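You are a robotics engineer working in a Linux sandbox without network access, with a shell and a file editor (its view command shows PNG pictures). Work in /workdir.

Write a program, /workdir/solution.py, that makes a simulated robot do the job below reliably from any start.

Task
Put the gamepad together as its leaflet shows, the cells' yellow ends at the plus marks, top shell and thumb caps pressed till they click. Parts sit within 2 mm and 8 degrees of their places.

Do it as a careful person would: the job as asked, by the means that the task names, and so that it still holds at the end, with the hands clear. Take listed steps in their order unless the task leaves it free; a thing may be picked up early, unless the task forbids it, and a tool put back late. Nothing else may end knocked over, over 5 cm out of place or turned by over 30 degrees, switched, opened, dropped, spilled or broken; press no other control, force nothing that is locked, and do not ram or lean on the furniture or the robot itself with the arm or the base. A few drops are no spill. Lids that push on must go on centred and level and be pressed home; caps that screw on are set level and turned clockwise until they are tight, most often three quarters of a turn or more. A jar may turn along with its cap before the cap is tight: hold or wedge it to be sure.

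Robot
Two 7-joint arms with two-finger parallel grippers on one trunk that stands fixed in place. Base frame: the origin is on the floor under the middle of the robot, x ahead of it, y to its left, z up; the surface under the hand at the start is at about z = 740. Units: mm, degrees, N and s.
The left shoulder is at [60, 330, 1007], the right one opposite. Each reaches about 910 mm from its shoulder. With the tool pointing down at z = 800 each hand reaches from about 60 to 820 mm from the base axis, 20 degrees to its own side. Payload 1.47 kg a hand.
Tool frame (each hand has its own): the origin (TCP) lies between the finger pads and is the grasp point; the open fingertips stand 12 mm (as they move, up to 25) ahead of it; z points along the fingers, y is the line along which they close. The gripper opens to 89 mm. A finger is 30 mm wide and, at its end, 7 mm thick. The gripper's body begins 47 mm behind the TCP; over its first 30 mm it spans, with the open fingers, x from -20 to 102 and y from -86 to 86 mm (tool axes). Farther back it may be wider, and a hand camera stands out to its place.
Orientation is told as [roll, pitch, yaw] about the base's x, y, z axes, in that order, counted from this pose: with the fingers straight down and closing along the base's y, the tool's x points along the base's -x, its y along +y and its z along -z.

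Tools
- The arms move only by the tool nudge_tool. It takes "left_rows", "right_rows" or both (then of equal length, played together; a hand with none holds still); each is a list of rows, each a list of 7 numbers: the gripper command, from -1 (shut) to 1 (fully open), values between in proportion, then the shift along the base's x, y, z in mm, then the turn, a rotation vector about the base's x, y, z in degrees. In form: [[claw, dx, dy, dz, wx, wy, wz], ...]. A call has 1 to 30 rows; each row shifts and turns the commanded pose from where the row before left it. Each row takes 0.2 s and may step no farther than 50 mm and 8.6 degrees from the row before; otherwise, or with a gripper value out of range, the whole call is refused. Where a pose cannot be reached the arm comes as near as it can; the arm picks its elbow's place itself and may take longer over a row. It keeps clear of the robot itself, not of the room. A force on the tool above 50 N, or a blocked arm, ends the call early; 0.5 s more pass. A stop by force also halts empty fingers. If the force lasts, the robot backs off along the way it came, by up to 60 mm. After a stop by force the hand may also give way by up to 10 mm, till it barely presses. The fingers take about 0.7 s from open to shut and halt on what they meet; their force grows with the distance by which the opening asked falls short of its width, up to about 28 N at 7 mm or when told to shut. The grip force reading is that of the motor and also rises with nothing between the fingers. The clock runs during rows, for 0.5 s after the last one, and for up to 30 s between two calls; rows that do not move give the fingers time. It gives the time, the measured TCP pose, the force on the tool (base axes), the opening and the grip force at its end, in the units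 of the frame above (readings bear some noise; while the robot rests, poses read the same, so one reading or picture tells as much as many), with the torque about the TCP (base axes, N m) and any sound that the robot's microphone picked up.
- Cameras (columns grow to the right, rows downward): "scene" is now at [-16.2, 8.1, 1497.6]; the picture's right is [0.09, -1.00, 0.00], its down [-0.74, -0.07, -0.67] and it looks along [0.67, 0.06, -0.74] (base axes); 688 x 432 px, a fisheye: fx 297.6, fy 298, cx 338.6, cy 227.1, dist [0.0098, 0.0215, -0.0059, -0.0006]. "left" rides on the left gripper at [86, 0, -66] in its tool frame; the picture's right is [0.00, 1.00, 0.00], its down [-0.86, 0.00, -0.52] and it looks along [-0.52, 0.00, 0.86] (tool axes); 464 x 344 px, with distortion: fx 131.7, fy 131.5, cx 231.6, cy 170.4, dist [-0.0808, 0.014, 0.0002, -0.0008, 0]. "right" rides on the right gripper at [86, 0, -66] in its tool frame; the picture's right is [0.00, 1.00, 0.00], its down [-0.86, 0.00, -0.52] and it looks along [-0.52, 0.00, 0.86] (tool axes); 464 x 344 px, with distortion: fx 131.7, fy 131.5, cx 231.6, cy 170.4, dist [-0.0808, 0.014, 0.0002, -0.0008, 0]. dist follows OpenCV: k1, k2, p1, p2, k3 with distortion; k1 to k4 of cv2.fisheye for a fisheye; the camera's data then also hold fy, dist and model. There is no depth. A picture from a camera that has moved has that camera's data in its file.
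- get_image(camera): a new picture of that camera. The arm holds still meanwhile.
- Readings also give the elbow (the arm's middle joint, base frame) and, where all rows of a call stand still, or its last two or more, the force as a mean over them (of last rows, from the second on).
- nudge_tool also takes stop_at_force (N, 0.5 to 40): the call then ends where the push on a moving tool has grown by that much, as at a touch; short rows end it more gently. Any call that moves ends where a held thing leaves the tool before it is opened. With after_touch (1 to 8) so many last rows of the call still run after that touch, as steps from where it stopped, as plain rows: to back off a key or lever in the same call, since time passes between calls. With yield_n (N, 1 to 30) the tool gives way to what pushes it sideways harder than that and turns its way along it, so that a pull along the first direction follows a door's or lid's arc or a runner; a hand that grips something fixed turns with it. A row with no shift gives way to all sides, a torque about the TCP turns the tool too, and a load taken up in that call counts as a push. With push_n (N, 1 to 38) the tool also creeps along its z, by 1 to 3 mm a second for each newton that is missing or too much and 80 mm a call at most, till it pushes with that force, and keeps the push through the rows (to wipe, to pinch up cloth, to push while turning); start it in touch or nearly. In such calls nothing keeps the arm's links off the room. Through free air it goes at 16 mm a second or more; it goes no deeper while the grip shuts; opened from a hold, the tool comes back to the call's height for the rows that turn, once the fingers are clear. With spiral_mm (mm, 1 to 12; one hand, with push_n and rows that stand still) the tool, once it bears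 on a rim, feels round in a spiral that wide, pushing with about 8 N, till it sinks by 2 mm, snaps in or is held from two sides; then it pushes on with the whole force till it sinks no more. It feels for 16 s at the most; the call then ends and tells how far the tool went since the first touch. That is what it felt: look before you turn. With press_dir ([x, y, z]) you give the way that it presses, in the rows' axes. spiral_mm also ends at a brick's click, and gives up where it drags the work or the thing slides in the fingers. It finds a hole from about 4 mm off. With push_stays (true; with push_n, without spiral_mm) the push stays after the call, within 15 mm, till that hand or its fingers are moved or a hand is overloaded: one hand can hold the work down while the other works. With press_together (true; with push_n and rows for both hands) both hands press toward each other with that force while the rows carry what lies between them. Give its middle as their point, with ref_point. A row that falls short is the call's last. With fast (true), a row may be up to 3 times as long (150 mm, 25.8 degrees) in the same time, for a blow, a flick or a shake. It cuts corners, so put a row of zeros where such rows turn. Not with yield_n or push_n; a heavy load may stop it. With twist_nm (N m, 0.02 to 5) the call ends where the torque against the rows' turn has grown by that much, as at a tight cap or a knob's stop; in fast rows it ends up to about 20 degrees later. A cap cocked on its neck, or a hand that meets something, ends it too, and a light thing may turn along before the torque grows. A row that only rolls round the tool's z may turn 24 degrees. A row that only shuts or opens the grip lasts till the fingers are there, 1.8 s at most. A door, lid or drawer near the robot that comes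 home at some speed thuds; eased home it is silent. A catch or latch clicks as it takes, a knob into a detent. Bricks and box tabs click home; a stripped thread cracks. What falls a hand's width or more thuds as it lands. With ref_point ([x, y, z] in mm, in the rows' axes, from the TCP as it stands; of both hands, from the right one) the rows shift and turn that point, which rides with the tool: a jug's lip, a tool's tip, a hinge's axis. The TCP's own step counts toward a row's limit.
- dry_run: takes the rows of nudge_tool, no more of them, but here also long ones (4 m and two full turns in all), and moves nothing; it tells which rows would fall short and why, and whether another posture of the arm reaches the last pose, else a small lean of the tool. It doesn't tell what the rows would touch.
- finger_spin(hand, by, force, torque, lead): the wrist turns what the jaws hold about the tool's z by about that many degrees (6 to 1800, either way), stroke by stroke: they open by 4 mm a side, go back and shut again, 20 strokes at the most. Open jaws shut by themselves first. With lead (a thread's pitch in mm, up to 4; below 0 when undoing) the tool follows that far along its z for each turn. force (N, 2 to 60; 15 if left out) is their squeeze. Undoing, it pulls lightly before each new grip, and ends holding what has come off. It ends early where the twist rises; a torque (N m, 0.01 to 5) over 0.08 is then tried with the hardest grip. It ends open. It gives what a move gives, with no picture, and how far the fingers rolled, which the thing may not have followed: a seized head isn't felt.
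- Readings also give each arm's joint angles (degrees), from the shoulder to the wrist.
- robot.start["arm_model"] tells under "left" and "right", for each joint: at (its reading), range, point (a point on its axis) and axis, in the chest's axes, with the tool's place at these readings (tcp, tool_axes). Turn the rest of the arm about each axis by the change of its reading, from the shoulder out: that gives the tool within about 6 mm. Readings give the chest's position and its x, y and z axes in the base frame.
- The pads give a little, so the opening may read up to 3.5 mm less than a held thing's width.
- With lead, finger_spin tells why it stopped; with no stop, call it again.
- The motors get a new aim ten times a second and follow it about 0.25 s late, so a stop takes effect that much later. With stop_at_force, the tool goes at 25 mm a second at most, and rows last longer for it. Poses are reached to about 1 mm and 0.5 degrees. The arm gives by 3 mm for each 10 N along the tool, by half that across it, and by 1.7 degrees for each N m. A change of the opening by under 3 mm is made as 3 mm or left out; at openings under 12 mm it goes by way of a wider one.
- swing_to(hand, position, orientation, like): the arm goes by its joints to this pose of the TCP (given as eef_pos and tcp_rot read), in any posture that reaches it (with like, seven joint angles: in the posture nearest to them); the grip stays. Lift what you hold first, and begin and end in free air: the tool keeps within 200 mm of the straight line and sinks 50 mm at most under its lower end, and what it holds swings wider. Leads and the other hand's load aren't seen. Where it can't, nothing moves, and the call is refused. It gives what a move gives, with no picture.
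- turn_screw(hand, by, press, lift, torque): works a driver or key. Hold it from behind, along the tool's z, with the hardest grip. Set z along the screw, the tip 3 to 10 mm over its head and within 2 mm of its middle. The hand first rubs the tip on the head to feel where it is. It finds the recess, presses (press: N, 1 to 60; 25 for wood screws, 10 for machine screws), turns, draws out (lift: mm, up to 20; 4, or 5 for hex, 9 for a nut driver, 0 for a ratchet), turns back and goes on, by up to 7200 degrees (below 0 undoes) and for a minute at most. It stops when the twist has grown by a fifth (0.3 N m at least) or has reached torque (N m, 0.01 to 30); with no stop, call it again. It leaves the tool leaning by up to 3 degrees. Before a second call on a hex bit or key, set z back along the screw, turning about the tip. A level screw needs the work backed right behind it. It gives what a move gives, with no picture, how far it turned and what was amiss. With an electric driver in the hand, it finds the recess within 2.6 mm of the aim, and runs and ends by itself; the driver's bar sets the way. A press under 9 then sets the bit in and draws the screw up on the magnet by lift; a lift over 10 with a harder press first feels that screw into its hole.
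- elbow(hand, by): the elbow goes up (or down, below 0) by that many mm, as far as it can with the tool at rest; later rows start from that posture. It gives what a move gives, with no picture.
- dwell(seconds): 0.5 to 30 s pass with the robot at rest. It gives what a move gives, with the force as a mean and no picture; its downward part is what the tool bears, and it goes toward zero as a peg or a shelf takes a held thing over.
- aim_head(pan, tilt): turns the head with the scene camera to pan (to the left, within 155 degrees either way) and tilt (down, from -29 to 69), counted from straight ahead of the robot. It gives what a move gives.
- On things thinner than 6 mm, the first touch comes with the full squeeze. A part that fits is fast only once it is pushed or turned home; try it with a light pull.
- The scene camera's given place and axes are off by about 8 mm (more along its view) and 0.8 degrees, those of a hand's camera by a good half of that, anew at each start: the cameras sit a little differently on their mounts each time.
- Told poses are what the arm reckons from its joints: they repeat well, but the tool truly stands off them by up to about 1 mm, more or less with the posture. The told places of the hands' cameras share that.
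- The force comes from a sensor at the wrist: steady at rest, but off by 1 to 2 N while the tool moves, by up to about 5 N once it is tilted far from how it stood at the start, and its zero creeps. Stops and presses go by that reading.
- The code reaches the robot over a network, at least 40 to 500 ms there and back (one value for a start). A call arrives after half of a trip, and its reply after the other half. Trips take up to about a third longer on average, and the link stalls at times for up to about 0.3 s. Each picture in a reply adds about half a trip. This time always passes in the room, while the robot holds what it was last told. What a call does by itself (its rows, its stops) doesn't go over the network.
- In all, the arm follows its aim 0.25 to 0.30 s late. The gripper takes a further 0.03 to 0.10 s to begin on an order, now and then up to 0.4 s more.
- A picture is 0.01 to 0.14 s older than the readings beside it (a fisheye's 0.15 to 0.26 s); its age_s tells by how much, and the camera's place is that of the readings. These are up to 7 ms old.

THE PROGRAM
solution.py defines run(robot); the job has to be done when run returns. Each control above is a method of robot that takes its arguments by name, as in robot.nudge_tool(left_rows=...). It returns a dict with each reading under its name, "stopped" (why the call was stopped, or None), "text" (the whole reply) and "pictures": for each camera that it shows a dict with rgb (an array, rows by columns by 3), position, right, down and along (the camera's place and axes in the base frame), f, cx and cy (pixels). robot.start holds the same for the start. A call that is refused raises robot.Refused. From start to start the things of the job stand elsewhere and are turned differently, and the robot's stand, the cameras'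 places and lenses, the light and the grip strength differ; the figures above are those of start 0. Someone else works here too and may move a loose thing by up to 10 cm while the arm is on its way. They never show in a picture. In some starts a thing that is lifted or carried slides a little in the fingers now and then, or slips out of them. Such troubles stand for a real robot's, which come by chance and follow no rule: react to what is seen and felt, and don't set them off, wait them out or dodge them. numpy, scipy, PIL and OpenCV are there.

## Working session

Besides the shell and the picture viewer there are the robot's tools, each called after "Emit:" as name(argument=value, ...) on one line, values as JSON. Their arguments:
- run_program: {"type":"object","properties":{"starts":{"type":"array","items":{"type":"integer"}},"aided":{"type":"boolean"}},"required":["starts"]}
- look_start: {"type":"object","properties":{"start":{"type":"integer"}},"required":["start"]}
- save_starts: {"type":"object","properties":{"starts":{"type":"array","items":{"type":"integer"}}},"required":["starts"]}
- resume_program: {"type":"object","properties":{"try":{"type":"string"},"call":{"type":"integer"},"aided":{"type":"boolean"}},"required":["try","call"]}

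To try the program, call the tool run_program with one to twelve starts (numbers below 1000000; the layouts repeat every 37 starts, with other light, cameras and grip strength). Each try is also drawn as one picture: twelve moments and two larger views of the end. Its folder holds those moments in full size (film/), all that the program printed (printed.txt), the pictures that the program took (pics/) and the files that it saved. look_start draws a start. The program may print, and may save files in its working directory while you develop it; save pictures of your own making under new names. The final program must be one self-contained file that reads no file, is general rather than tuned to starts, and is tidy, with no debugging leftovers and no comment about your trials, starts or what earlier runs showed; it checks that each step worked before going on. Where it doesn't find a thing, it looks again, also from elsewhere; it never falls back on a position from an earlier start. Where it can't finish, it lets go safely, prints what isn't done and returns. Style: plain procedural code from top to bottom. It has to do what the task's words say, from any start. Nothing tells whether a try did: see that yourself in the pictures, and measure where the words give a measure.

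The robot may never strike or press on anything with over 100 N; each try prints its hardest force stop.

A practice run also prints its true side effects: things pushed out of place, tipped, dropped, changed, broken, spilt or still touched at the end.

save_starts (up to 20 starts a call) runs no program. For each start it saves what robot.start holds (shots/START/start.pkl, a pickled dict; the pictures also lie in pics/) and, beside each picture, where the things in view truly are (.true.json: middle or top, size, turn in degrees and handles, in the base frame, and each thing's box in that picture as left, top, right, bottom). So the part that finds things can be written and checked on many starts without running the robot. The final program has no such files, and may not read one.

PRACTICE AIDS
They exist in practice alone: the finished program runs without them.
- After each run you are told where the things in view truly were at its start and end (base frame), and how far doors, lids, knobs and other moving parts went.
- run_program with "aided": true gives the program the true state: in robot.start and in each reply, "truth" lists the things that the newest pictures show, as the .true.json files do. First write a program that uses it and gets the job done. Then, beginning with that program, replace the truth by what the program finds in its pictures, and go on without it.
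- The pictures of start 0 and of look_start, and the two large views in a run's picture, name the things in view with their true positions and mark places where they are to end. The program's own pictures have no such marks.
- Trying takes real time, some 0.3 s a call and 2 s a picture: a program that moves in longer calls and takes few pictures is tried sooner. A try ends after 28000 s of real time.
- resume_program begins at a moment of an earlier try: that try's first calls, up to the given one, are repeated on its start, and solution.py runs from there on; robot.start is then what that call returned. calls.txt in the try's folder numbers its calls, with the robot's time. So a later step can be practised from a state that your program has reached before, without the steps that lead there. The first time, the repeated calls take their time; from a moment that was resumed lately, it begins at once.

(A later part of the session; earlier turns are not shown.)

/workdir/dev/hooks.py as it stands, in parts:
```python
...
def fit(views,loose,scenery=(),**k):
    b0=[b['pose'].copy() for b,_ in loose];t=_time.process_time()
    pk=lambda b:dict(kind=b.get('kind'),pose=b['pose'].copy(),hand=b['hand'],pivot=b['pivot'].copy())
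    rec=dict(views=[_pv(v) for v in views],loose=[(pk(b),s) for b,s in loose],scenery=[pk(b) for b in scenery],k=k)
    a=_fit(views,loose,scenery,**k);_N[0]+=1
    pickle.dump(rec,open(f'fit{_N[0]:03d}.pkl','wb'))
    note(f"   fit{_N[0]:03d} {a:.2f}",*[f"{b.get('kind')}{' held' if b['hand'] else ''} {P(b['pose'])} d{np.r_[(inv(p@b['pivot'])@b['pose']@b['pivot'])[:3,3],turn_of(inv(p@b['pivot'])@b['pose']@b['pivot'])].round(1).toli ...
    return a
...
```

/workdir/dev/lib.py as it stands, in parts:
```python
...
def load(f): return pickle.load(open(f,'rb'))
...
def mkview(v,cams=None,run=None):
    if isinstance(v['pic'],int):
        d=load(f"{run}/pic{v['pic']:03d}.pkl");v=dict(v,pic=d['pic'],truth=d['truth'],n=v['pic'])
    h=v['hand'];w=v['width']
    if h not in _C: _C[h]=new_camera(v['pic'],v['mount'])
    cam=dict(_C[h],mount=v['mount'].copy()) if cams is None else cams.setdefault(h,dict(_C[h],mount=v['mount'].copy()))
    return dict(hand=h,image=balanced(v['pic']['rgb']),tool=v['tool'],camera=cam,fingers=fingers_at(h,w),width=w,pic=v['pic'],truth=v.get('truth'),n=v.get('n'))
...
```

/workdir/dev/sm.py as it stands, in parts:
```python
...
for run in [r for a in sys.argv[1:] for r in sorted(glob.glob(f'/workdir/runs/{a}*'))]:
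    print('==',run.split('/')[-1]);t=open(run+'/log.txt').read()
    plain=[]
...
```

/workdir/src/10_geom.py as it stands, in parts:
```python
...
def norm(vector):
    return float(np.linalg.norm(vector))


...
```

```bash
cd /workdir/dev && export OMP_NUM_THREADS=1 && cat > capa.py <<'E'
from lib import *
import re,matplotlib;matplotlib.use('Agg');import matplotlib.pyplot as plt
pts=[]
for run in sorted(glob.glob('/workdir/runs/020*')):
    t=open(run+'/log.txt').read()
    for blk in t.split('STEP ')[1:]:
        if 'cap' not in blk[:10]: continue
        rel=None;last=None;out=[]
        for l in blk.split('\n'):
            m=re.match(r'\s+fit(\d+) (\S+) thumb cap held',l)
            if m:
                r=load(f'{run}/fit{m[1]}.pkl');v=r['views'][0];tr=load(f"{run}/pic{v['pic']:03d}.pkl")['truth']
                cap=min([x for x in tr if 'cap' in x['name']],key=lambda x:norm(x['centre'][:2]-v['tool'][:2,3]))
                st=[x for x in tr if 'stick m' in x['name'] and norm(np.subtract(x['centre'],cap['centre'])[:2])<10]
                rel=None if not st else np.array(cap['centre'][:2])-v['tool'][:2,3]-st[0]['centre'][:2]
                out.append(f"| tilt{cap['tilt']} w{v['width']} st{st[0]['tilt'] if st else None}")
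                cur=[]
            m=re.match(r"\s+c\d+ \[(\S+) (\S+) (\S+).*'stop_at_force': 3",l)
            if m: last=np.array([float(m[1]),float(m[2])])
            if 'TOUCH' in l and rel is not None:
                h=float(l.split()[-2]);pts.append((*(last+rel),h));cur.append(last+rel)
                if len(cur)==1: out.append(f"first{cur[0].round(1)}")
                if h<4: out.append(f"IN{cur[-1].round(1)}")
        print(run[-7:],blk[:9],*out)
pts=np.array(pts);plt.figure(figsize=(6,6));plt.plot(*pts[pts[:,2]>4,:2].T,'k.');plt.plot(*pts[pts[:,2]<4,:2].T,'ro');plt.grid();plt.axis('equal');plt.savefig('a.png',dpi=80)
E
python3 capa.py
```

```text
Traceback (most recent call last):
  File "/workdir/dev/capa.py", line 2, in <module>
    import re,matplotlib;matplotlib.use('Agg');import matplotlib.pyplot as plt
    ^^^^^^^^^^^^^^^^^^^^
ModuleNotFoundError: No module named 'matplotlib'
```

```bash
cd /workdir && ls && wc -l src/*.py dev/*.py && cat build.py && cat src/10_geom.py src/25_parts.py
```

```text
__pycache__
build.py
dev
pics
runs
shots
solution.py
src
start0
  120 src/10_geom.py
  135 src/20_models.py
   64 src/25_parts.py
  204 src/30_vision.py
  146 src/40_motion.py
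   83 src/50_sight.py
  185 src/70_job.py
   43 dev/aided.py
   20 dev/ba.py
   48 dev/ba2.py
   48 dev/base.py
   31 dev/cam.py
   25 dev/capa.py
   37 dev/capx.py
   21 dev/crops.py
   41 dev/dv.py
   29 dev/exp1.py
   35 dev/hooks.py
   17 dev/inhand.py
   34 dev/lib.py
  106 dev/models_v.py
   16 dev/mos.py
   12 dev/sh2.py
   70 dev/shape.py
   10 dev/show.py
   19 dev/sm.py
   11 dev/stats.py
   24 dev/stats2.py
   10 dev/t1.py
   27 dev/t2.py
   14 dev/t3.py
   12 dev/t4.py
   19 dev/t5.py
   14 dev/t6.py
   30 dev/topx.py
   11 dev/vf.py
 1771 total
import sys,glob
parts=[f for f in sorted(glob.glob('/workdir/src/*.py'))]+['/workdir/dev/'+a+'.py' for a in sys.argv[1:]]
open('/workdir/solution.py','w').write(''.join(open(f).read() for f in parts))
import py_compile;py_compile.compile('/workdir/solution.py',doraise=True)
import cv2
import numpy as np
from scipy.spatial.transform import Rotation


# ---------------------------------------------------------------- poses

def frame(at=(0, 0, 0), yaw=0.0, turn=(0, 0, 0)):
    """A 4 x 4 pose: turned by yaw about z, then by a rotation vector, then shifted."""
    pose = np.eye(4)
    pose[:3, :3] = (Rotation.from_rotvec(turn, degrees=True)
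                    * Rotation.from_euler("z", yaw, degrees=True)).as_matrix()
    pose[:3, 3] = at
    return pose


def carry(pose, points):
    return np.asarray(points, float) @ pose[:3, :3].T + pose[:3, 3]


def inv(pose):
    return np.linalg.inv(pose)


def turn_of(pose):
    return Rotation.from_matrix(pose[:3, :3]).as_rotvec(degrees=True)


def yaw_of(pose):
    return np.degrees(np.arctan2(pose[1, 0], pose[0, 0]))


def tilt_of(pose):
    return np.degrees(np.arccos(np.clip(pose[2, 2], -1, 1)))


def wrap(angle, period=360.0):
    return (angle + period / 2) % period - period / 2


def norm(vector):
    return float(np.linalg.norm(vector))


# ---------------------------------------------------------------- shapes
# A face is (loops, colour); its first loop runs anticlockwise seen from outside.

def circle(x, y, radius, start=0.0, end=360.0):
    steps = max(3, round(abs(end - start) / 360 * np.clip(2.2 * radius + 6, 10, 32)))
    angles = np.radians(np.linspace(start, end, steps + 1))[:-1 if end - start == 360 else None]
    return np.c_[x + radius * np.cos(angles), y + radius * np.sin(angles)]


def oblong(x, y, half_x, half_y, cut=0.0):
    """A rectangle, with its far right corner cut off if asked."""
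    corner = [(half_x, half_y - cut), (half_x - cut, half_y)] if cut else [(half_x, half_y)]
    return np.array([(-half_x, -half_y), (half_x, -half_y), *corner, (-half_x, half_y)]) + (x, y)


def grown(outline, by):
    edges = np.roll(outline, -1, 0) - outline
    after = edges[:, ::-1] * (1, -1) / np.linalg.norm(edges, axis=1, keepdims=True)
    before = np.roll(after, 1, 0)
    return outline + by * (before + after) / (1 + (before * after).sum(1, keepdims=True))


def raised(outline, z):
    return np.c_[outline, np.full(len(outline), z)]


def flat(outline, z, colour, holes=()):
    return [([raised(loop, z) for loop in (outline, *holes)], colour)]


def swept(outline, profile, colour):
    """Walls that follow an outline; the profile lists (growth, z), up the outside first."""
    faces = []
    for (grow0, z0), (grow1, z1) in zip(profile, profile[1:]):
        low, high = grown(outline, grow0), grown(outline, grow1)
        if z0 == z1:
            faces += flat(low, z0, colour, [high])
            continue
        low, high = raised(low, z0), raised(high, z1)
        faces += [([np.array([low[i - 1], low[i], high[i], high[i - 1]])], colour)
                  for i in range(len(low))]
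    return faces


def solid(outline, profile, colour, top=None):
    under = [([raised(grown(outline, profile[0][0]), profile[0][1])[::-1]], colour)]
    lid = flat(grown(outline, profile[-1][0]), profile[-1][1], top or colour)
    return under + swept(outline, profile, colour) + lid


def block(outline, z0, z1, colour, top=None):
    return solid(outline, [(0, z0), (0, z1)], colour, top)


def moved(faces, pose):
    return [([carry(pose, loop) for loop in loops], colour) for loops, colour in faces]


def mesh(faces):
    """Pack faces for drawing. Long edges are split, as the lens bends them."""
    points, spans, normals, count = [], [], [], 0
    for loops, _ in faces:
        normal = np.cross(loops[0], np.roll(loops[0], -1, 0)).sum(0)
        normals.append(normal / norm(normal))
        spans.append([])
        for loop in loops:
            for a, b in zip(loop, np.roll(loop, -1, 0)):
                pieces = int(norm(b - a) // 9) + 1
                points += [a + (b - a) * i / pieces for i in range(pieces)]
            spans[-1].append((count, len(points)))
            count = len(points)
    return dict(points=np.array(points), spans=spans, normals=np.array(normals),
                first=np.array([span[0][0] for span in spans]),
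                colours=np.array([colour for _, colour in faces], np.float32))




# ---------------------------------------------------------------- the parts and their places

TABLE, TRAY, PLATE = 740.0, 744.0, 748.0


def kind(faces, level=TRAY, period=360, width=0.0, hold=(0, 0, 0), jaws=(0, 180), pitch=0.0, back=0.0,
         slides=(0,), give=2.0, lowest=0.0, entry=4.0, play=0.8, proud=2.4, snap=0.0):
    """What a kind of part looks like and how it is handled.

    level: the height at which it lies. period: the turn after which it looks the same (0: round).
    width, hold, jaws: the opening on it, the fingertips' middle and the hand's yaws, in its own frame.
    pitch, back: the hand leans forward so far and stands so far back, to keep clear of what is beside it.
    slides, give: how far the grip may lie along it, and higher up on it, where the arm's reach is short.
    lowest: how low the fingertips may go beside its seat. entry: how deep it goes into its seat.
    play: its room there. proud: how high it may stand before it is pressed. snap: the force that it clicks at.
    """
    shape = mesh(faces)
    return dict(mesh=shape, height=shape["points"][:, 2].max(), radius=np.hypot(*shape["points"][:, :2].T).max(),
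                level=level, period=period, width=width, hold=hold, jaws=jaws, pitch=pitch, back=back,
                slides=slides, give=give, lowest=lowest, entry=entry, play=play, proud=proud, snap=snap)


KINDS = {
    "fixture": kind(fixture_faces(), PLATE),
    "lower shell": kind(lower_shell_faces(), PLATE),
    "speaker": kind(speaker_faces(), period=0, width=18, hold=(0, 2, 2.8), jaws=(90, 270), lowest=9.4),
    "motor": kind(motor_faces(), width=20, hold=(0, 0, 6.5), lowest=12.6, entry=6),
    "cell": kind(cell_faces(), width=10.4, hold=(0, 0, 1.7), pitch=15, back=7, entry=8),
    "board": kind(board_faces(), 752, width=49.5, hold=(0, 0, -3.5), slides=(0, -10, 10, -19, 19),
                  give=3, lowest=12.6, entry=5.6),
    "stick module": kind(stick_faces(), width=16, hold=(0, 1.35, 5.5)),
    "direction pad": kind(direction_pad_faces(), period=90, width=22.5, hold=(0, 0, 7)),
    "menu strip": kind(menu_strip_faces(), period=180, width=6, hold=(0, 0, 7)),
    "button pad": kind(button_pad_faces(), width=20, hold=(0, 0, 8), jaws=(45, 135, 225, 315)),
    "top shell": kind(top_shell_faces(), TABLE, width=59, hold=(0, 15, 7), slides=(0, -10, 10), give=10,
                      entry=26, proud=3.8, snap=22),
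    "thumb cap": kind(thumb_cap_faces(), period=0, width=18, hold=(0, 0, 7), entry=7.5, play=0.45,
                      proud=4, snap=18),
}
FINGER = mesh(finger_faces())

# The leaflet's steps: name, kind, what it goes on, and where on that.
STEPS = (
    ("speaker", "speaker", "lower shell", (0, 1.7, FLOOR)),
    ("left motor", "motor", "lower shell", (-57.5, -26.45, FLOOR)),
    ("right motor", "motor", "lower shell", (57.5, -26.45, FLOOR)),
    ("left cell", "cell", "lower shell", (-27.4, 24.6, FLOOR)),
    ("right cell", "cell", "lower shell", (26.6, 24.6, FLOOR)),
    ("board", "board", "lower shell", (0, 15.6, POSTS)),
    ("left stick", "stick module", "board", (-19, -11.25, BOARD_TOP)),
    ("right stick", "stick module", "board", (19, -11.25, BOARD_TOP)),
    ("direction pad", "direction pad", "board", (-49, 8, BOARD_TOP)),
    ("menu strip", "menu strip", "board", (0, 15.9, BOARD_TOP)),
    ("button pad", "button pad", "board", (49, 8, BOARD_TOP)),
    ("top shell", "top shell", "lower shell", (0, 0, RIM)),
    ("left cap", "thumb cap", "left stick", (-0.7, 0, 16.4)),
    ("right cap", "thumb cap", "right stick", (-0.7, 0, 16.4)),
)


def new_thing(name, pose):
    return dict(KINDS[name], kind=name, pose=pose, hand=None, pivot=frame((0, 0, KINDS[name]["height"] / 2)))
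```

```bash
cd /workdir && cat src/40_motion.py src/50_sight.py
```

```text
# ---------------------------------------------------------------- moving the hands
# A hand's pose here has z up when the fingers point down; they close along its y, its camera is at -x.

SIDE = {"left": 1, "right": -1}
FULL_STRETCH = 646.0


def order(rig, control, **arguments):
    reply = getattr(rig.robot, control)(**arguments)
    if "left_eef_pos" in reply:
        rig.reading = reply
    for line in reply["text"].splitlines():
        if line.startswith("heard"):
            rig.clicked = (rig.clicked or "snap" in line or "click" in line) and "pop" not in line
    return reply


def hand_pose(rig, hand):
    pose = frame(np.subtract(rig.reading[hand + "_eef_pos"], (0, 0, rig.zero[hand])))
    pose[:3, :3] = Rotation.from_euler("xyz", rig.reading[hand + "_tcp_rot"], degrees=True).as_matrix()
    return pose


def opening(rig, hand):
    return rig.reading[hand + "_grip_width"]


def tip_drop(width):
    """How far the fingertips stand ahead of the TCP at this opening."""
    return float(np.interp(width, (0, 10, 18, 24, 35, 55, 70, 88.5), (24.4, 25.1, 25.3, 25, 24.5, 22.1, 18.7, 12.4)))


def tip_corners(width):
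    return np.array([(x, side * (width / 2 + y), -tip_drop(width))
                     for x in (-14, 14) for y in (0, 7) for side in (-1, 1)])


def from_shoulder(hand, point):
    return np.asarray(point[:3], float) - (60, 330 * SIDE[hand], 1007)


def bearing(hand, point):
    offset = from_shoulder(hand, point)
    return np.degrees(np.arctan2(offset[1], offset[0]))


def stretch(hand, pose):
    """How far the arm has to stretch, from the shoulder to the wrist, for this pose."""
    wrist = from_shoulder(hand, pose[:3, 3] + 246.7 * pose[:3, 2])
    along = wrist @ pose[:3, 2]
    return np.hypot(along, norm(wrist - along * pose[:3, 2]) - 76)


def lean_and_yaw(pose):
    axis = np.cross((0, 0, 1), pose[:3, 2])
    lean = axis / max(norm(axis), 1e-9) * tilt_of(pose)
    return lean, yaw_of(frame(turn=-lean) @ pose)


def twist(hand, pose):
    """The wrist's turn from its middle. It can't pass 180 degrees, where the camera faces the shoulder."""
    return wrap(lean_and_yaw(pose)[1] - bearing(hand, pose[:3, 3]) - 180)


def reachable(hand, pose):
    return stretch(hand, pose) <= FULL_STRETCH and abs(twist(hand, pose)) <= 155


def within_reach(hand, pose):
    """The pose, leant back about the TCP as far as the arm needs."""
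    outward = np.radians(bearing(hand, pose[:3, 3]))
    for lean in range(0, 26):
        leant = frame(turn=lean * np.array([np.sin(outward), -np.cos(outward), 0])) @ pose
        leant[:3, 3] = pose[:3, 3]
        if stretch(hand, leant) <= FULL_STRETCH - 2:
            break
    return leant


def shifted(pose, x=0.0, y=0.0, z=0.0):
    return frame((x, y, z)) @ pose


def send(rig, hand, rows, **options):
    """Play rows of shifts and turns. Gives the robot's reason if it stopped early."""
    rows = [[rig.claw[hand], *map(float, row)] for row in rows]
    for first in range(0, len(rows), 30):
        reply = order(rig, "nudge_tool", **{hand + "_rows": rows[first:first + 30]}, **options)
        if reply["stopped"]:
            return reply["stopped"]
    return None


def move(rig, hand, *goals, step=45.0, **options):
    """Go through these poses in straight lines. Gives the robot's reason if it stopped early."""
    rows, last = [], rig.aim[hand]
    for goal in goals:
        ends = [np.r_[pose[:3, 3], lean_and_yaw(pose)[0], bearing(hand, pose[:3, 3]) + 180 + twist(hand, pose)]
                for pose in (last, goal)]
        change = ends[1] - ends[0]
        count = int(max(norm(change[:3]) / step, norm(change[3:]) / 8)) + 1
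        for share in np.arange(1, count + 1) / count:
            now = ends[0] + share * change
            pose = frame(now[:3], now[6], now[3:6])
            rows.append([*(pose[:3, 3] - last[:3, 3]), *turn_of(pose @ inv(last))])
            last = pose
    stopped = send(rig, hand, rows + [[0] * 6] * (not options), **options)
    # The joints come to rest in small steps round their aim, so one reading only partly corrects it.
    miss = inv(last) @ hand_pose(rig, hand)
    share = 1.0 if stopped or norm(miss[:3, 3]) > 2.5 else 0.25
    rig.aim[hand] = last @ frame(share * miss[:3, 3], turn=share * turn_of(miss))
    return stopped


def rise(rig, hand, height):
    """The hand's aim, raised to at least this height."""
    return shifted(rig.aim[hand], z=max(height - rig.aim[hand][2, 3], 0))


def push(rig, hand, force, shifts):
    """Press along the fingers while the hand makes these level shifts."""
    send(rig, hand, [[*shift, 0, 0, 0, 0] for shift in shifts], push_n=force)
    rig.aim[hand] = shifted(rig.aim[hand], *np.sum(shifts, 0), hand_pose(rig, hand)[2, 3] - rig.aim[hand][2, 3])


def set_claw(rig, hand, width):
    rig.claw[hand] = float(np.clip(width / 44.5 - 1, -1, 1))


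def grip(rig, hand, width):
    set_claw(rig, hand, width)
    send(rig, hand, [[0] * 6])
    return opening(rig, hand)


def swing(rig, hand, pose):
    """Go to an upright pose by the joints, ending with the elbow up."""
    turn, heading = twist(hand, pose) * SIDE[hand], bearing(hand, pose[:3, 3]) * SIDE[hand]
    try:
        order(rig, "swing_to", hand=hand, position=pose[:3, 3].tolist(), orientation=[0, 0, yaw_of(pose)],
              like=[float(-heading), 15, 0, 105, 0, 65, float(turn)])
        rig.aim[hand] = hand_pose(rig, hand)
    except rig.robot.Refused:
        move(rig, hand, pose)


# ---------------------------------------------------------------- looking with the hand cameras

def camera_pose(picture):
    pose = frame(picture["position"])
    pose[:3, :3] = Rotation.from_matrix(np.c_[picture["right"], picture["down"], picture["along"]]).as_matrix()
    return pose


def look(rig, hand):
    picture = order(rig, "get_image", camera=hand)["pictures"][hand]
    width = opening(rig, hand)
    fingers = [dict(mesh=FINGER, hand=hand, pose=frame(yaw=yaw) @ frame((0, width / 2, -tip_drop(width))))
               for yaw in (0, 180)]
    return dict(hand=hand, image=balanced(picture["rgb"]), tool=hand_pose(rig, hand),
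                camera=rig.camera[hand], fingers=fingers)


def viewpoint(rig, hand, point, yaw, height, back=0.0):
    """The hand's pose that puts its camera this high over the point and this far back from it."""
    pose = frame(point, yaw) @ frame((-back, 0, height) - rig.camera[hand]["mount"][:3, 3])
    return within_reach(hand, shifted(pose, z=max(skyline(rig) + 32 - pose[2, 3], 0)))


def skyline(rig):
    """The height of the tallest thing that the hands pass over."""
    return max([TRAY + 25] + [thing["pose"][2, 3] + thing["height"] for thing in rig.built.values()])


def travel(rig, hand, goal, hanging=26.0, step=45.0):
    """Go up, across and down, with whatever hangs under the TCP clear of the things."""
    safe = skyline(rig) + hanging + 6
    return move(rig, hand, rise(rig, hand, safe), shifted(goal, z=max(safe - goal[2, 3], 0)), goal, step=step)


def scenery(rig, subject):
    """The parts already in place that may show near the subject."""
    return [thing for thing in rig.built.values() if thing is not subject and (
        subject["hand"] or norm(thing["pose"][:3, 3] - subject["pose"][:3, 3]) < 130)]


def level(pose):
    return frame(pose[:3, 3], lean_and_yaw(pose)[1])


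def follow(rig, views, host, held=()):
    """Measure anew where a part of the assembly is; the rest of it goes along."""
    before = host["pose"] = level(host["pose"])
    agreement = fit(views, [(host, (1.5, 1.5, 0.1, 0.12, 0.12, 1))], [*scenery(rig, host), *held])
    change = level(shifted(host["pose"], z=before[2, 3] - host["pose"][2, 3])) @ inv(before)
    host["pose"] = before
    for thing in rig.built.values():
        thing["pose"] = change @ thing["pose"]
    return agreement


def calibrate(rig, hand):
    """Find where the camera truly sits, from views of the lower shell and a touch on its fixture."""
    lower, fixture = rig.built["lower shell"], rig.built["fixture"]
    views = []
    set_claw(rig, hand, 89)
    for yaw, back in ((-90, 15), (180, 70), (180, 5), (90, 75), (90, 15)):
        travel(rig, hand, viewpoint(rig, hand, lower["pose"][:3, 3], yaw * SIDE[hand], 135, back))
        views.append(look(rig, hand))
    loose = (20, 20, 0, 0.3, 0.3, 10)
    fit(views, [(lower, loose), (fixture, loose)], scales=(4, 2), mount=(6, 6, 8, 1, 1, 1))
    spot = frame(carry(fixture["pose"], (0, -42, tip_drop(0))), 90 * SIDE[hand])
    set_claw(rig, hand, 0)
    travel(rig, hand, shifted(spot, z=6))
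    if move(rig, hand, shifted(spot, z=-10), step=1.2, stop_at_force=3):
        push(rig, hand, 3, np.zeros((6, 2)))
        error = hand_pose(rig, hand)[2, 3] - spot[2, 3]
        rig.zero[hand] += error
        rig.aim[hand] = hand_pose(rig, hand)
        for view in views:
            view["tool"] = shifted(view["tool"], z=-error)
    move(rig, hand, shifted(spot, z=45))
    loose = (2, 2, 0, 0.3, 0.3, 2)
    agreement = fit(views, [(lower, loose), (fixture, loose)], mount=(3, 3, 3, 1, 1, 1))
    for thing in (lower, fixture):
        thing["pose"] = level(thing["pose"])
    return agreement
```

```bash
cd /workdir && cat src/70_job.py dev/hooks.py dev/aided.py
```

```text
# ---------------------------------------------------------------- taking and placing a part

def take_turn(rig, hand):
    """Let this hand work, with the other one out of its way."""
    if rig.working not in (hand, None):
        park(rig, rig.working)
    rig.working = hand


def park(rig, hand):
    move(rig, hand, rise(rig, hand, 880), frame((430, 340 * SIDE[hand], 900), 90 * SIDE[hand]))


def hold_pose(part, jaws, slide=0.0, roll=0.0, pitch=0.0):
    """The hand's pose in the part's frame. A leaning hand has one fingertip higher than the other."""
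    tips = tip_corners(part["width"])
    hold = (frame(np.add(part["hold"], (slide, 0, 0)), jaws)
            @ frame((-part["back"], 0, 0), turn=(roll, pitch + part["pitch"], 0))
            @ frame((0, 0, tip_drop(part["width"]))))
    lower, higher = np.sort(carry(hold, tips)[:, 2].reshape(-1, 2).min(0))
    return shifted(hold, z=part["hold"][2] - higher + min(higher - lower, part["give"]))


def plan_grasp(hand, part, seat):
    """The least leaning hold that the arm reaches, where the part lies and at its seat."""
    lying, tips = level(part["pose"]), tip_corners(part["width"])
    spins = range(0, 360, part["period"] or 360)
    turns = sorted(((spin, jaws) for spin in spins for jaws in part["jaws"]), key=lambda turn: sum(
        twist(hand, pose @ hold_pose(part, turn[1])) ** 2 for pose in (lying @ frame(yaw=turn[0]), seat)))
    leans = sorted(((slide, roll, pitch) for slide in part["slides"] for roll in range(-14, 15)
                    for pitch in range(-24, 25, 4)), key=lambda lean: np.abs(lean) @ (0.1, 1, 0.3))
    for lean in leans:
        for spin, jaws in turns[:2]:
            hold = hold_pose(part, jaws, *lean)
            grasp = lying @ frame(yaw=spin) @ hold
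            if (carry(grasp, tips)[:, 2].min() > TABLE + 1 and reachable(hand, grasp)
                    and reachable(hand, shifted(seat @ hold, z=20))):
                part["pose"] = part["pose"] @ frame(yaw=spin)
                return hold
    return None


def holding(rig, hand, part):
    return abs(opening(rig, hand) - part["width"]) < 4 + part["width"] / 20


def pick(rig, hand, part, seat):
    """Look at the part from above and from close by, and lift it. Tells whether the hand holds it."""
    hold = plan_grasp(hand, part, seat)
    if hold is None:
        return False
    spin = 10 * bool(part["period"])
    set_claw(rig, hand, part["width"] * 1.1 + 9)
    yaw = lean_and_yaw(part["pose"] @ hold)[1]
    travel(rig, hand, viewpoint(rig, hand, part["pose"][:3, 3], yaw, 125 + part["radius"] / 3, 20))
    views = [look(rig, hand)]
    fit(views, [(part, (6, 6, 0, 0, 0, spin))], scenery(rig, part))
    hold = plan_grasp(hand, part, seat)
    if hold is None:
        return False
    grasp = level(part["pose"]) @ hold
    clear = part["pose"][2, 3] + part["height"] + 5 - carry(grasp, tip_corners(part["width"]))[:, 2].min()
    travel(rig, hand, shifted(grasp, z=clear))
    views.append(look(rig, hand))
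    fit(views, [(part, (2, 2, 0.2, 0, 0, spin))], scenery(rig, part), scales=(1,))
    grasp = level(part["pose"]) @ hold
    if move(rig, hand, shifted(grasp, z=clear - 2), grasp, step=4, stop_at_force=5):
        return False
    grip(rig, hand, 0)
    if not holding(rig, hand, part):
        return False
    part["pose"], part["hand"] = inv(hand_pose(rig, hand)) @ part["pose"], hand
    part["pose"][1, 3] = inv(hold)[1, 3]
    part["pivot"] = inv(part["pose"]) @ frame((0, 0, 3 - tip_drop(part["width"])))
    move(rig, hand, shifted(grasp, z=12), step=6)
    return holding(rig, hand, part)


def release(rig, hand, part):
    """Open the fingers a little and draw them out upward."""
    if part["hand"]:
        part["pose"], part["hand"] = hand_pose(rig, hand) @ part["pose"], None
        part["pivot"] = frame((0, 0, part["height"] / 2))
    grip(rig, hand, opening(rig, hand) + 5)
    move(rig, hand, shifted(rig.aim[hand], z=28), step=10)


def next_offset(missed, play):
    """The likeliest place of the seat, given the offsets at which the part didn't go in."""
    spots = np.mgrid[-4:4:33j, -4:4:33j].reshape(2, -1).T * play
    chance = np.exp(-(spots ** 2).sum(1) / (5 * play ** 2))
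    for miss in missed:
        chance *= 1 - 0.9 * np.exp(-((spots - miss) ** 2).sum(1) / play ** 2)
    return spots[chance.argmax()]


def insert(rig, hand, part, host, place):
    """Lower the part into its seat. Where it bears on a rim instead, lift it and try a little aside."""
    hanging = -min(carry(part["pose"], part["mesh"]["points"])[:, 2].min(), -26)
    for _ in range(3):
        travel(rig, hand, shifted(host["pose"] @ place @ inv(part["pose"]), z=part["entry"] + 8), hanging, 22)
        if not holding(rig, hand, part):
            return False
        views = [look(rig, hand)]
        follow(rig, views, rig.built.get("top shell", host), [part])
        if "top shell" in rig.built:
            fit(views, [(host, (0.6, 0.6, 0, 0, 0, 0))], [*scenery(rig, host), part], scales=(1,))
        fit(views, [(part, (0.4, 0.3, 0.4, 1, 1.5, 2 * bool(part["period"])))], scenery(rig, part))
        target, missed = host["pose"] @ place @ inv(part["pose"]), []
        tips = carry(inv(host["pose"]) @ target, tip_corners(part["width"]))[:, 2].min()
        above, lowest = part["entry"], max(part["lowest"] - tips, -1.2) if part["lowest"] else -1.2
        for _ in range(round(4 / part["play"])):
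            aside = shifted(target, *next_offset(missed, part["play"]))
            start = max(above, lowest) + 2.5
            move(rig, hand, rise(rig, hand, target[2, 3] + start), shifted(aside, z=start), step=4)
            move(rig, hand, shifted(aside, z=lowest), step=0.7 + above / 25, stop_at_force=3)
            *miss, above = hand_pose(rig, hand)[:3, 3] - target[:3, 3]
            note("   TOUCH", np.round(miss, 1), round(above, 1), round(lowest, 1))
            if not holding(rig, hand, part):
                return False
            if above < max(part["proud"], lowest + 1):
                return True
            missed.append(miss)
    return False


def inspect(rig, hand, part, seat):
    """Look at the part from two sides. Tells whether it lies at its seat."""
    views = [look(rig, hand)]
    yaw = lean_and_yaw(rig.aim[hand])[1]
    travel(rig, hand, viewpoint(rig, hand, seat[:3, 3], yaw, 125 + part["radius"] / 3, 10))
    views.append(look(rig, hand))
    part["pose"] = seat.copy()
    fit(views, [(part, (2, 2, 1, 2, 2, 4 * bool(part["period"])))], scenery(rig, part))
    error = inv(seat) @ part["pose"]
    return norm(carry(error, part["pivot"][:3, 3])[:2]) < 3.5 and abs(yaw_of(error)) < 7


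def press_home(rig, hand, part, seat):
    """Feel with the shut fingertips whether the part is down, and press it down if it isn't.

    The arm yields outward under load, so each push leans inward. Strokes to the sides free a caught edge.
    """
    spot = frame(carry(seat, (*part["hold"][:2], part["height"] + tip_drop(0))), 90 * SIDE[hand])
    force, rig.clicked = part["snap"] or 5, False
    set_claw(rig, hand, 0)
    travel(rig, hand, shifted(spot, z=8))
    if not move(rig, hand, shifted(spot, z=-4), step=0.9, stop_at_force=3):
        return False
    outward = np.radians(bearing(hand, spot[:3, 3]))
    for turn in (None, 180, 90, 270, 0, 135, 225, 45, 315):
        note("   PROBE", round(hand_pose(rig, hand)[2, 3] - spot[2, 3], 1))
        if rig.clicked if part["snap"] else hand_pose(rig, hand)[2, 3] - spot[2, 3] < 1.4:
            return True
        lean = -0.13 * force * np.array([np.cos(outward), np.sin(outward)])
        stroke = np.zeros(2) if turn is None else (1.2 + force / 10) * np.array(
            [np.cos(outward + np.radians(turn)), np.sin(outward + np.radians(turn))])
        push(rig, hand, force, [lean / 5] * 5 + [stroke / 4] * 4 + [-stroke / 4] * 2)
        move(rig, hand, shifted(spot, z=hand_pose(rig, hand)[2, 3] - spot[2, 3] + 3), step=2)
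        move(rig, hand, shifted(spot, z=-4), step=0.9, stop_at_force=3)
    return False


def put_in(rig, kind, host, place):
    """Fetch a part of this kind and seat it, anew if need be. Gives the part, or None."""
    last = None
    for _ in range(6):
        part = locate(rig, kind, last)
        if part is None:
            break
        hand = min(SIDE, key=lambda hand: norm(from_shoulder(hand, part["pose"][:3, 3])))
        take_turn(rig, hand)
        origin = part["pose"]
        seated = pick(rig, hand, part, host["pose"] @ place) and insert(rig, hand, part, host, place)
        note("   SEATED", seated, hand)
        release(rig, hand, part)
        seat = host["pose"] @ place
        if seated and inspect(rig, hand, part, seat) and press_home(rig, hand, part, seat):
            move(rig, hand, shifted(rig.aim[hand], z=15), step=8)
            part["pose"] = shifted(level(part["pose"]), z=seat[2, 3] - part["pose"][2, 3])
            return part
        last = part["pose"][:3, 3]
    return None


# ================= dev hooks
import pickle, time as _time
np.set_printoptions(precision=2, suppress=True, linewidth=200)
_N=[0];_T0=_time.time();_LOG=open('log.txt','w')
def note(*a): print(*a,file=_LOG,flush=True)
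def P(pose): return f"[{pose[0,3]:.1f} {pose[1,3]:.1f} {pose[2,3]:.1f} | {lean_and_yaw(pose)[0][0]:.1f} {lean_and_yaw(pose)[0][1]:.1f} {lean_and_yaw(pose)[1]:.1f}]"
def _pv(v): return dict(hand=v['hand'],pic=v['n'],tool=v['tool'],mount=v['camera']['mount'].copy(),width=v['width'])
_fit=fit
def fit(views,loose,scenery=(),**k):
    b0=[b['pose'].copy() for b,_ in loose];t=_time.process_time()
    pk=lambda b:dict(kind=b.get('kind'),pose=b['pose'].copy(),hand=b['hand'],pivot=b['pivot'].copy())
    rec=dict(views=[_pv(v) for v in views],loose=[(pk(b),s) for b,s in loose],scenery=[pk(b) for b in scenery],k=k)
    a=_fit(views,loose,scenery,**k);_N[0]+=1
    pickle.dump(rec,open(f'fit{_N[0]:03d}.pkl','wb'))
    note(f"   fit{_N[0]:03d} {a:.2f}",*[f"{b.get('kind')}{' held' if b['hand'] else ''} {P(b['pose'])} d{np.r_[(inv(p@b['pivot'])@b['pose']@b['pivot'])[:3,3],turn_of(inv(p@b['pivot'])@b['pose']@b['pivot'])].round(1).tolist()}" for (b,_),p in zip(loose,b0)])
    return a
_look=look
def look(rig,hand):
    v=_look(rig,hand);v['n']=_CALLS[0];v['width']=opening(rig,hand);v['truth']=_LAST.get('truth')
    pickle.dump(dict(pic=_LAST['pic'],truth=v['truth'],view=_pv(v)),open(f'pic{_CALLS[0]:03d}.pkl','wb'));return v
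_order=order;_LAST={};_CALLS=[0]
def order(rig,control,**k):
    r=_order(rig,control,**k);_CALLS[0]+=1
    if control=='get_image':
        _LAST['pic']=r['pictures'][k['camera']];_LAST['truth']=r.get('truth');return r
    h='left' if 'left_rows' in k or k.get('hand')=='left' else 'right'
    opt={a:b for a,b in k.items() if 'rows' not in a};heard=[l for l in r.get('text','').split('\n') if l.startswith('heard')]
    rows=k.get(h+'_rows',[])
    if (opt and control=='nudge_tool') or r.get('stopped') or heard or (len(rows)==1 and not any(rows[0][1:])):
        note(f"  c{_CALLS[0]} {P(hand_pose(rig,h))} F{r[h+'_wrist_force']} w{opening(rig,h)}",opt or '',*heard,(r.get('stopped') or '').replace('the force on the tool changed by as much as was asked; the commanded pose now lies on the row\'s line, as far along as the tool got','touch')[:200])
    return r
def dump(rig):
    pickle.dump(dict(claw=rig.claw,aim=rig.aim,zero=rig.zero,working=rig.working,mount={h:c['mount'] for h,c in rig.camera.items()},built={n:(b['kind'],b['pose']) for n,b in rig.built.items()}),open(f'state{_CALLS[0]:03d}.pkl','wb'))
from types import SimpleNamespace
NAMES={'speaker':'speaker','motor':'rumble motor','cell':'battery cell','board':'gamepad board','stick module':'plug-in stick module','direction pad':'direction pad','menu strip':'menu key strip','button pad':'button pad','top shell':'top shell','thumb cap':'red thumb cap','lower shell':'lower shell'}
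def tpose(t): return frame((*t['centre'][:2],t['foot_top_z'][0]),t['yaw'])
TRUTH=[]
def see(v):
    for t in v['truth']:
        if not any(t['name']==u['name'] and norm(np.subtract(t['centre'],u['centre']))<3 for u in TRUTH): TRUTH.append(t)
def locate(rig,kind,last):
    if last is None:
        c=sorted([t for t in TRUTH if t['name']==NAMES[kind]],key=lambda t:-t['centre'][1]);TRUTH.remove(c[0]);return new_thing(kind,tpose(c[0]))
    hand=rig.working;set_claw(rig,hand,89)
    for back in (60,0):
        travel(rig,hand,viewpoint(rig,hand,(*last[:2],TABLE),90*SIDE[hand],170,back));v=look(rig,hand)
    c=[t for t in v['truth'] if t['name']==NAMES[kind] and not any(b['kind']==kind and norm(b['pose'][:2,3]-t['centre'][:2])<5 for b in rig.built.values())]
    if not c: note('   LOST');return None
    t=min(c,key=lambda t:norm(t['centre'][:2]-last[:2]));note('   AGAIN',kind,last.round(),t['centre'],t['yaw'],'tilt',t['tilt'],t['foot_top_z'])
    return new_thing(kind,tpose(t)) if t['tilt']<20 else None
def run(robot):
    rig=SimpleNamespace(robot=robot,reading=robot.start,claw={'left':1.,'right':1.},camera={},built={},aim={},zero={'left':0.,'right':0.},working=None,clicked=False)
    for h in SIDE:
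        rig.aim[h]=hand_pose(rig,h)
        p=robot.start['pictures'][h];rig.camera[h]=new_camera(p,inv(hand_pose(rig,h))@camera_pose(p))
    for h in SIDE: swing(rig,h,frame((430,340*SIDE[h],920),90*SIDE[h]))
    for h in('right','left'):
        take_turn(rig,h)
        for y in(220,90,-40):
            travel(rig,h,viewpoint(rig,h,(640,y*SIDE[h],TABLE),90*SIDE[h],215));see(look(rig,h))
        if h=='right':
            rig.built['lower shell']=locate(rig,'lower shell',None)
            rig.built['fixture']=new_thing('fixture',rig.built['lower shell']['pose'].copy())
        m0=rig.camera[h]['mount'].copy();note('CAL',h,round(calibrate(rig,h),2),P(inv(m0)@rig.camera[h]['mount']),round(rig.zero[h],1))
    for i,(name,kd,host,pl) in enumerate(STEPS):
        note('STEP',name,'call',_CALLS[0],'t',rig.reading['time_s'],'real',round(_time.time()-_T0));dump(rig)
        part=put_in(rig,kd,rig.built[host],frame(pl))
        if part is None:
            note('FAILED',name)
            if kd in('board','top shell','stick module'): break
            continue
        rig.built[name]=part
        note('   RESULT',P(inv(rig.built[host]['pose']@frame(pl))@part['pose']),[(t['centre'],t['yaw'],t['tilt'],t['foot_top_z']) for t in _LAST['truth'] if t['name']==NAMES[kd] and norm(t['centre'][:2]-part['pose'][:2,3])<15])
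    h=rig.working;set_claw(rig,h,89)
    travel(rig,h,viewpoint(rig,h,rig.built['lower shell']['pose'][:3,3],90*SIDE[h],170));look(rig,h)
    park(rig,h)
```

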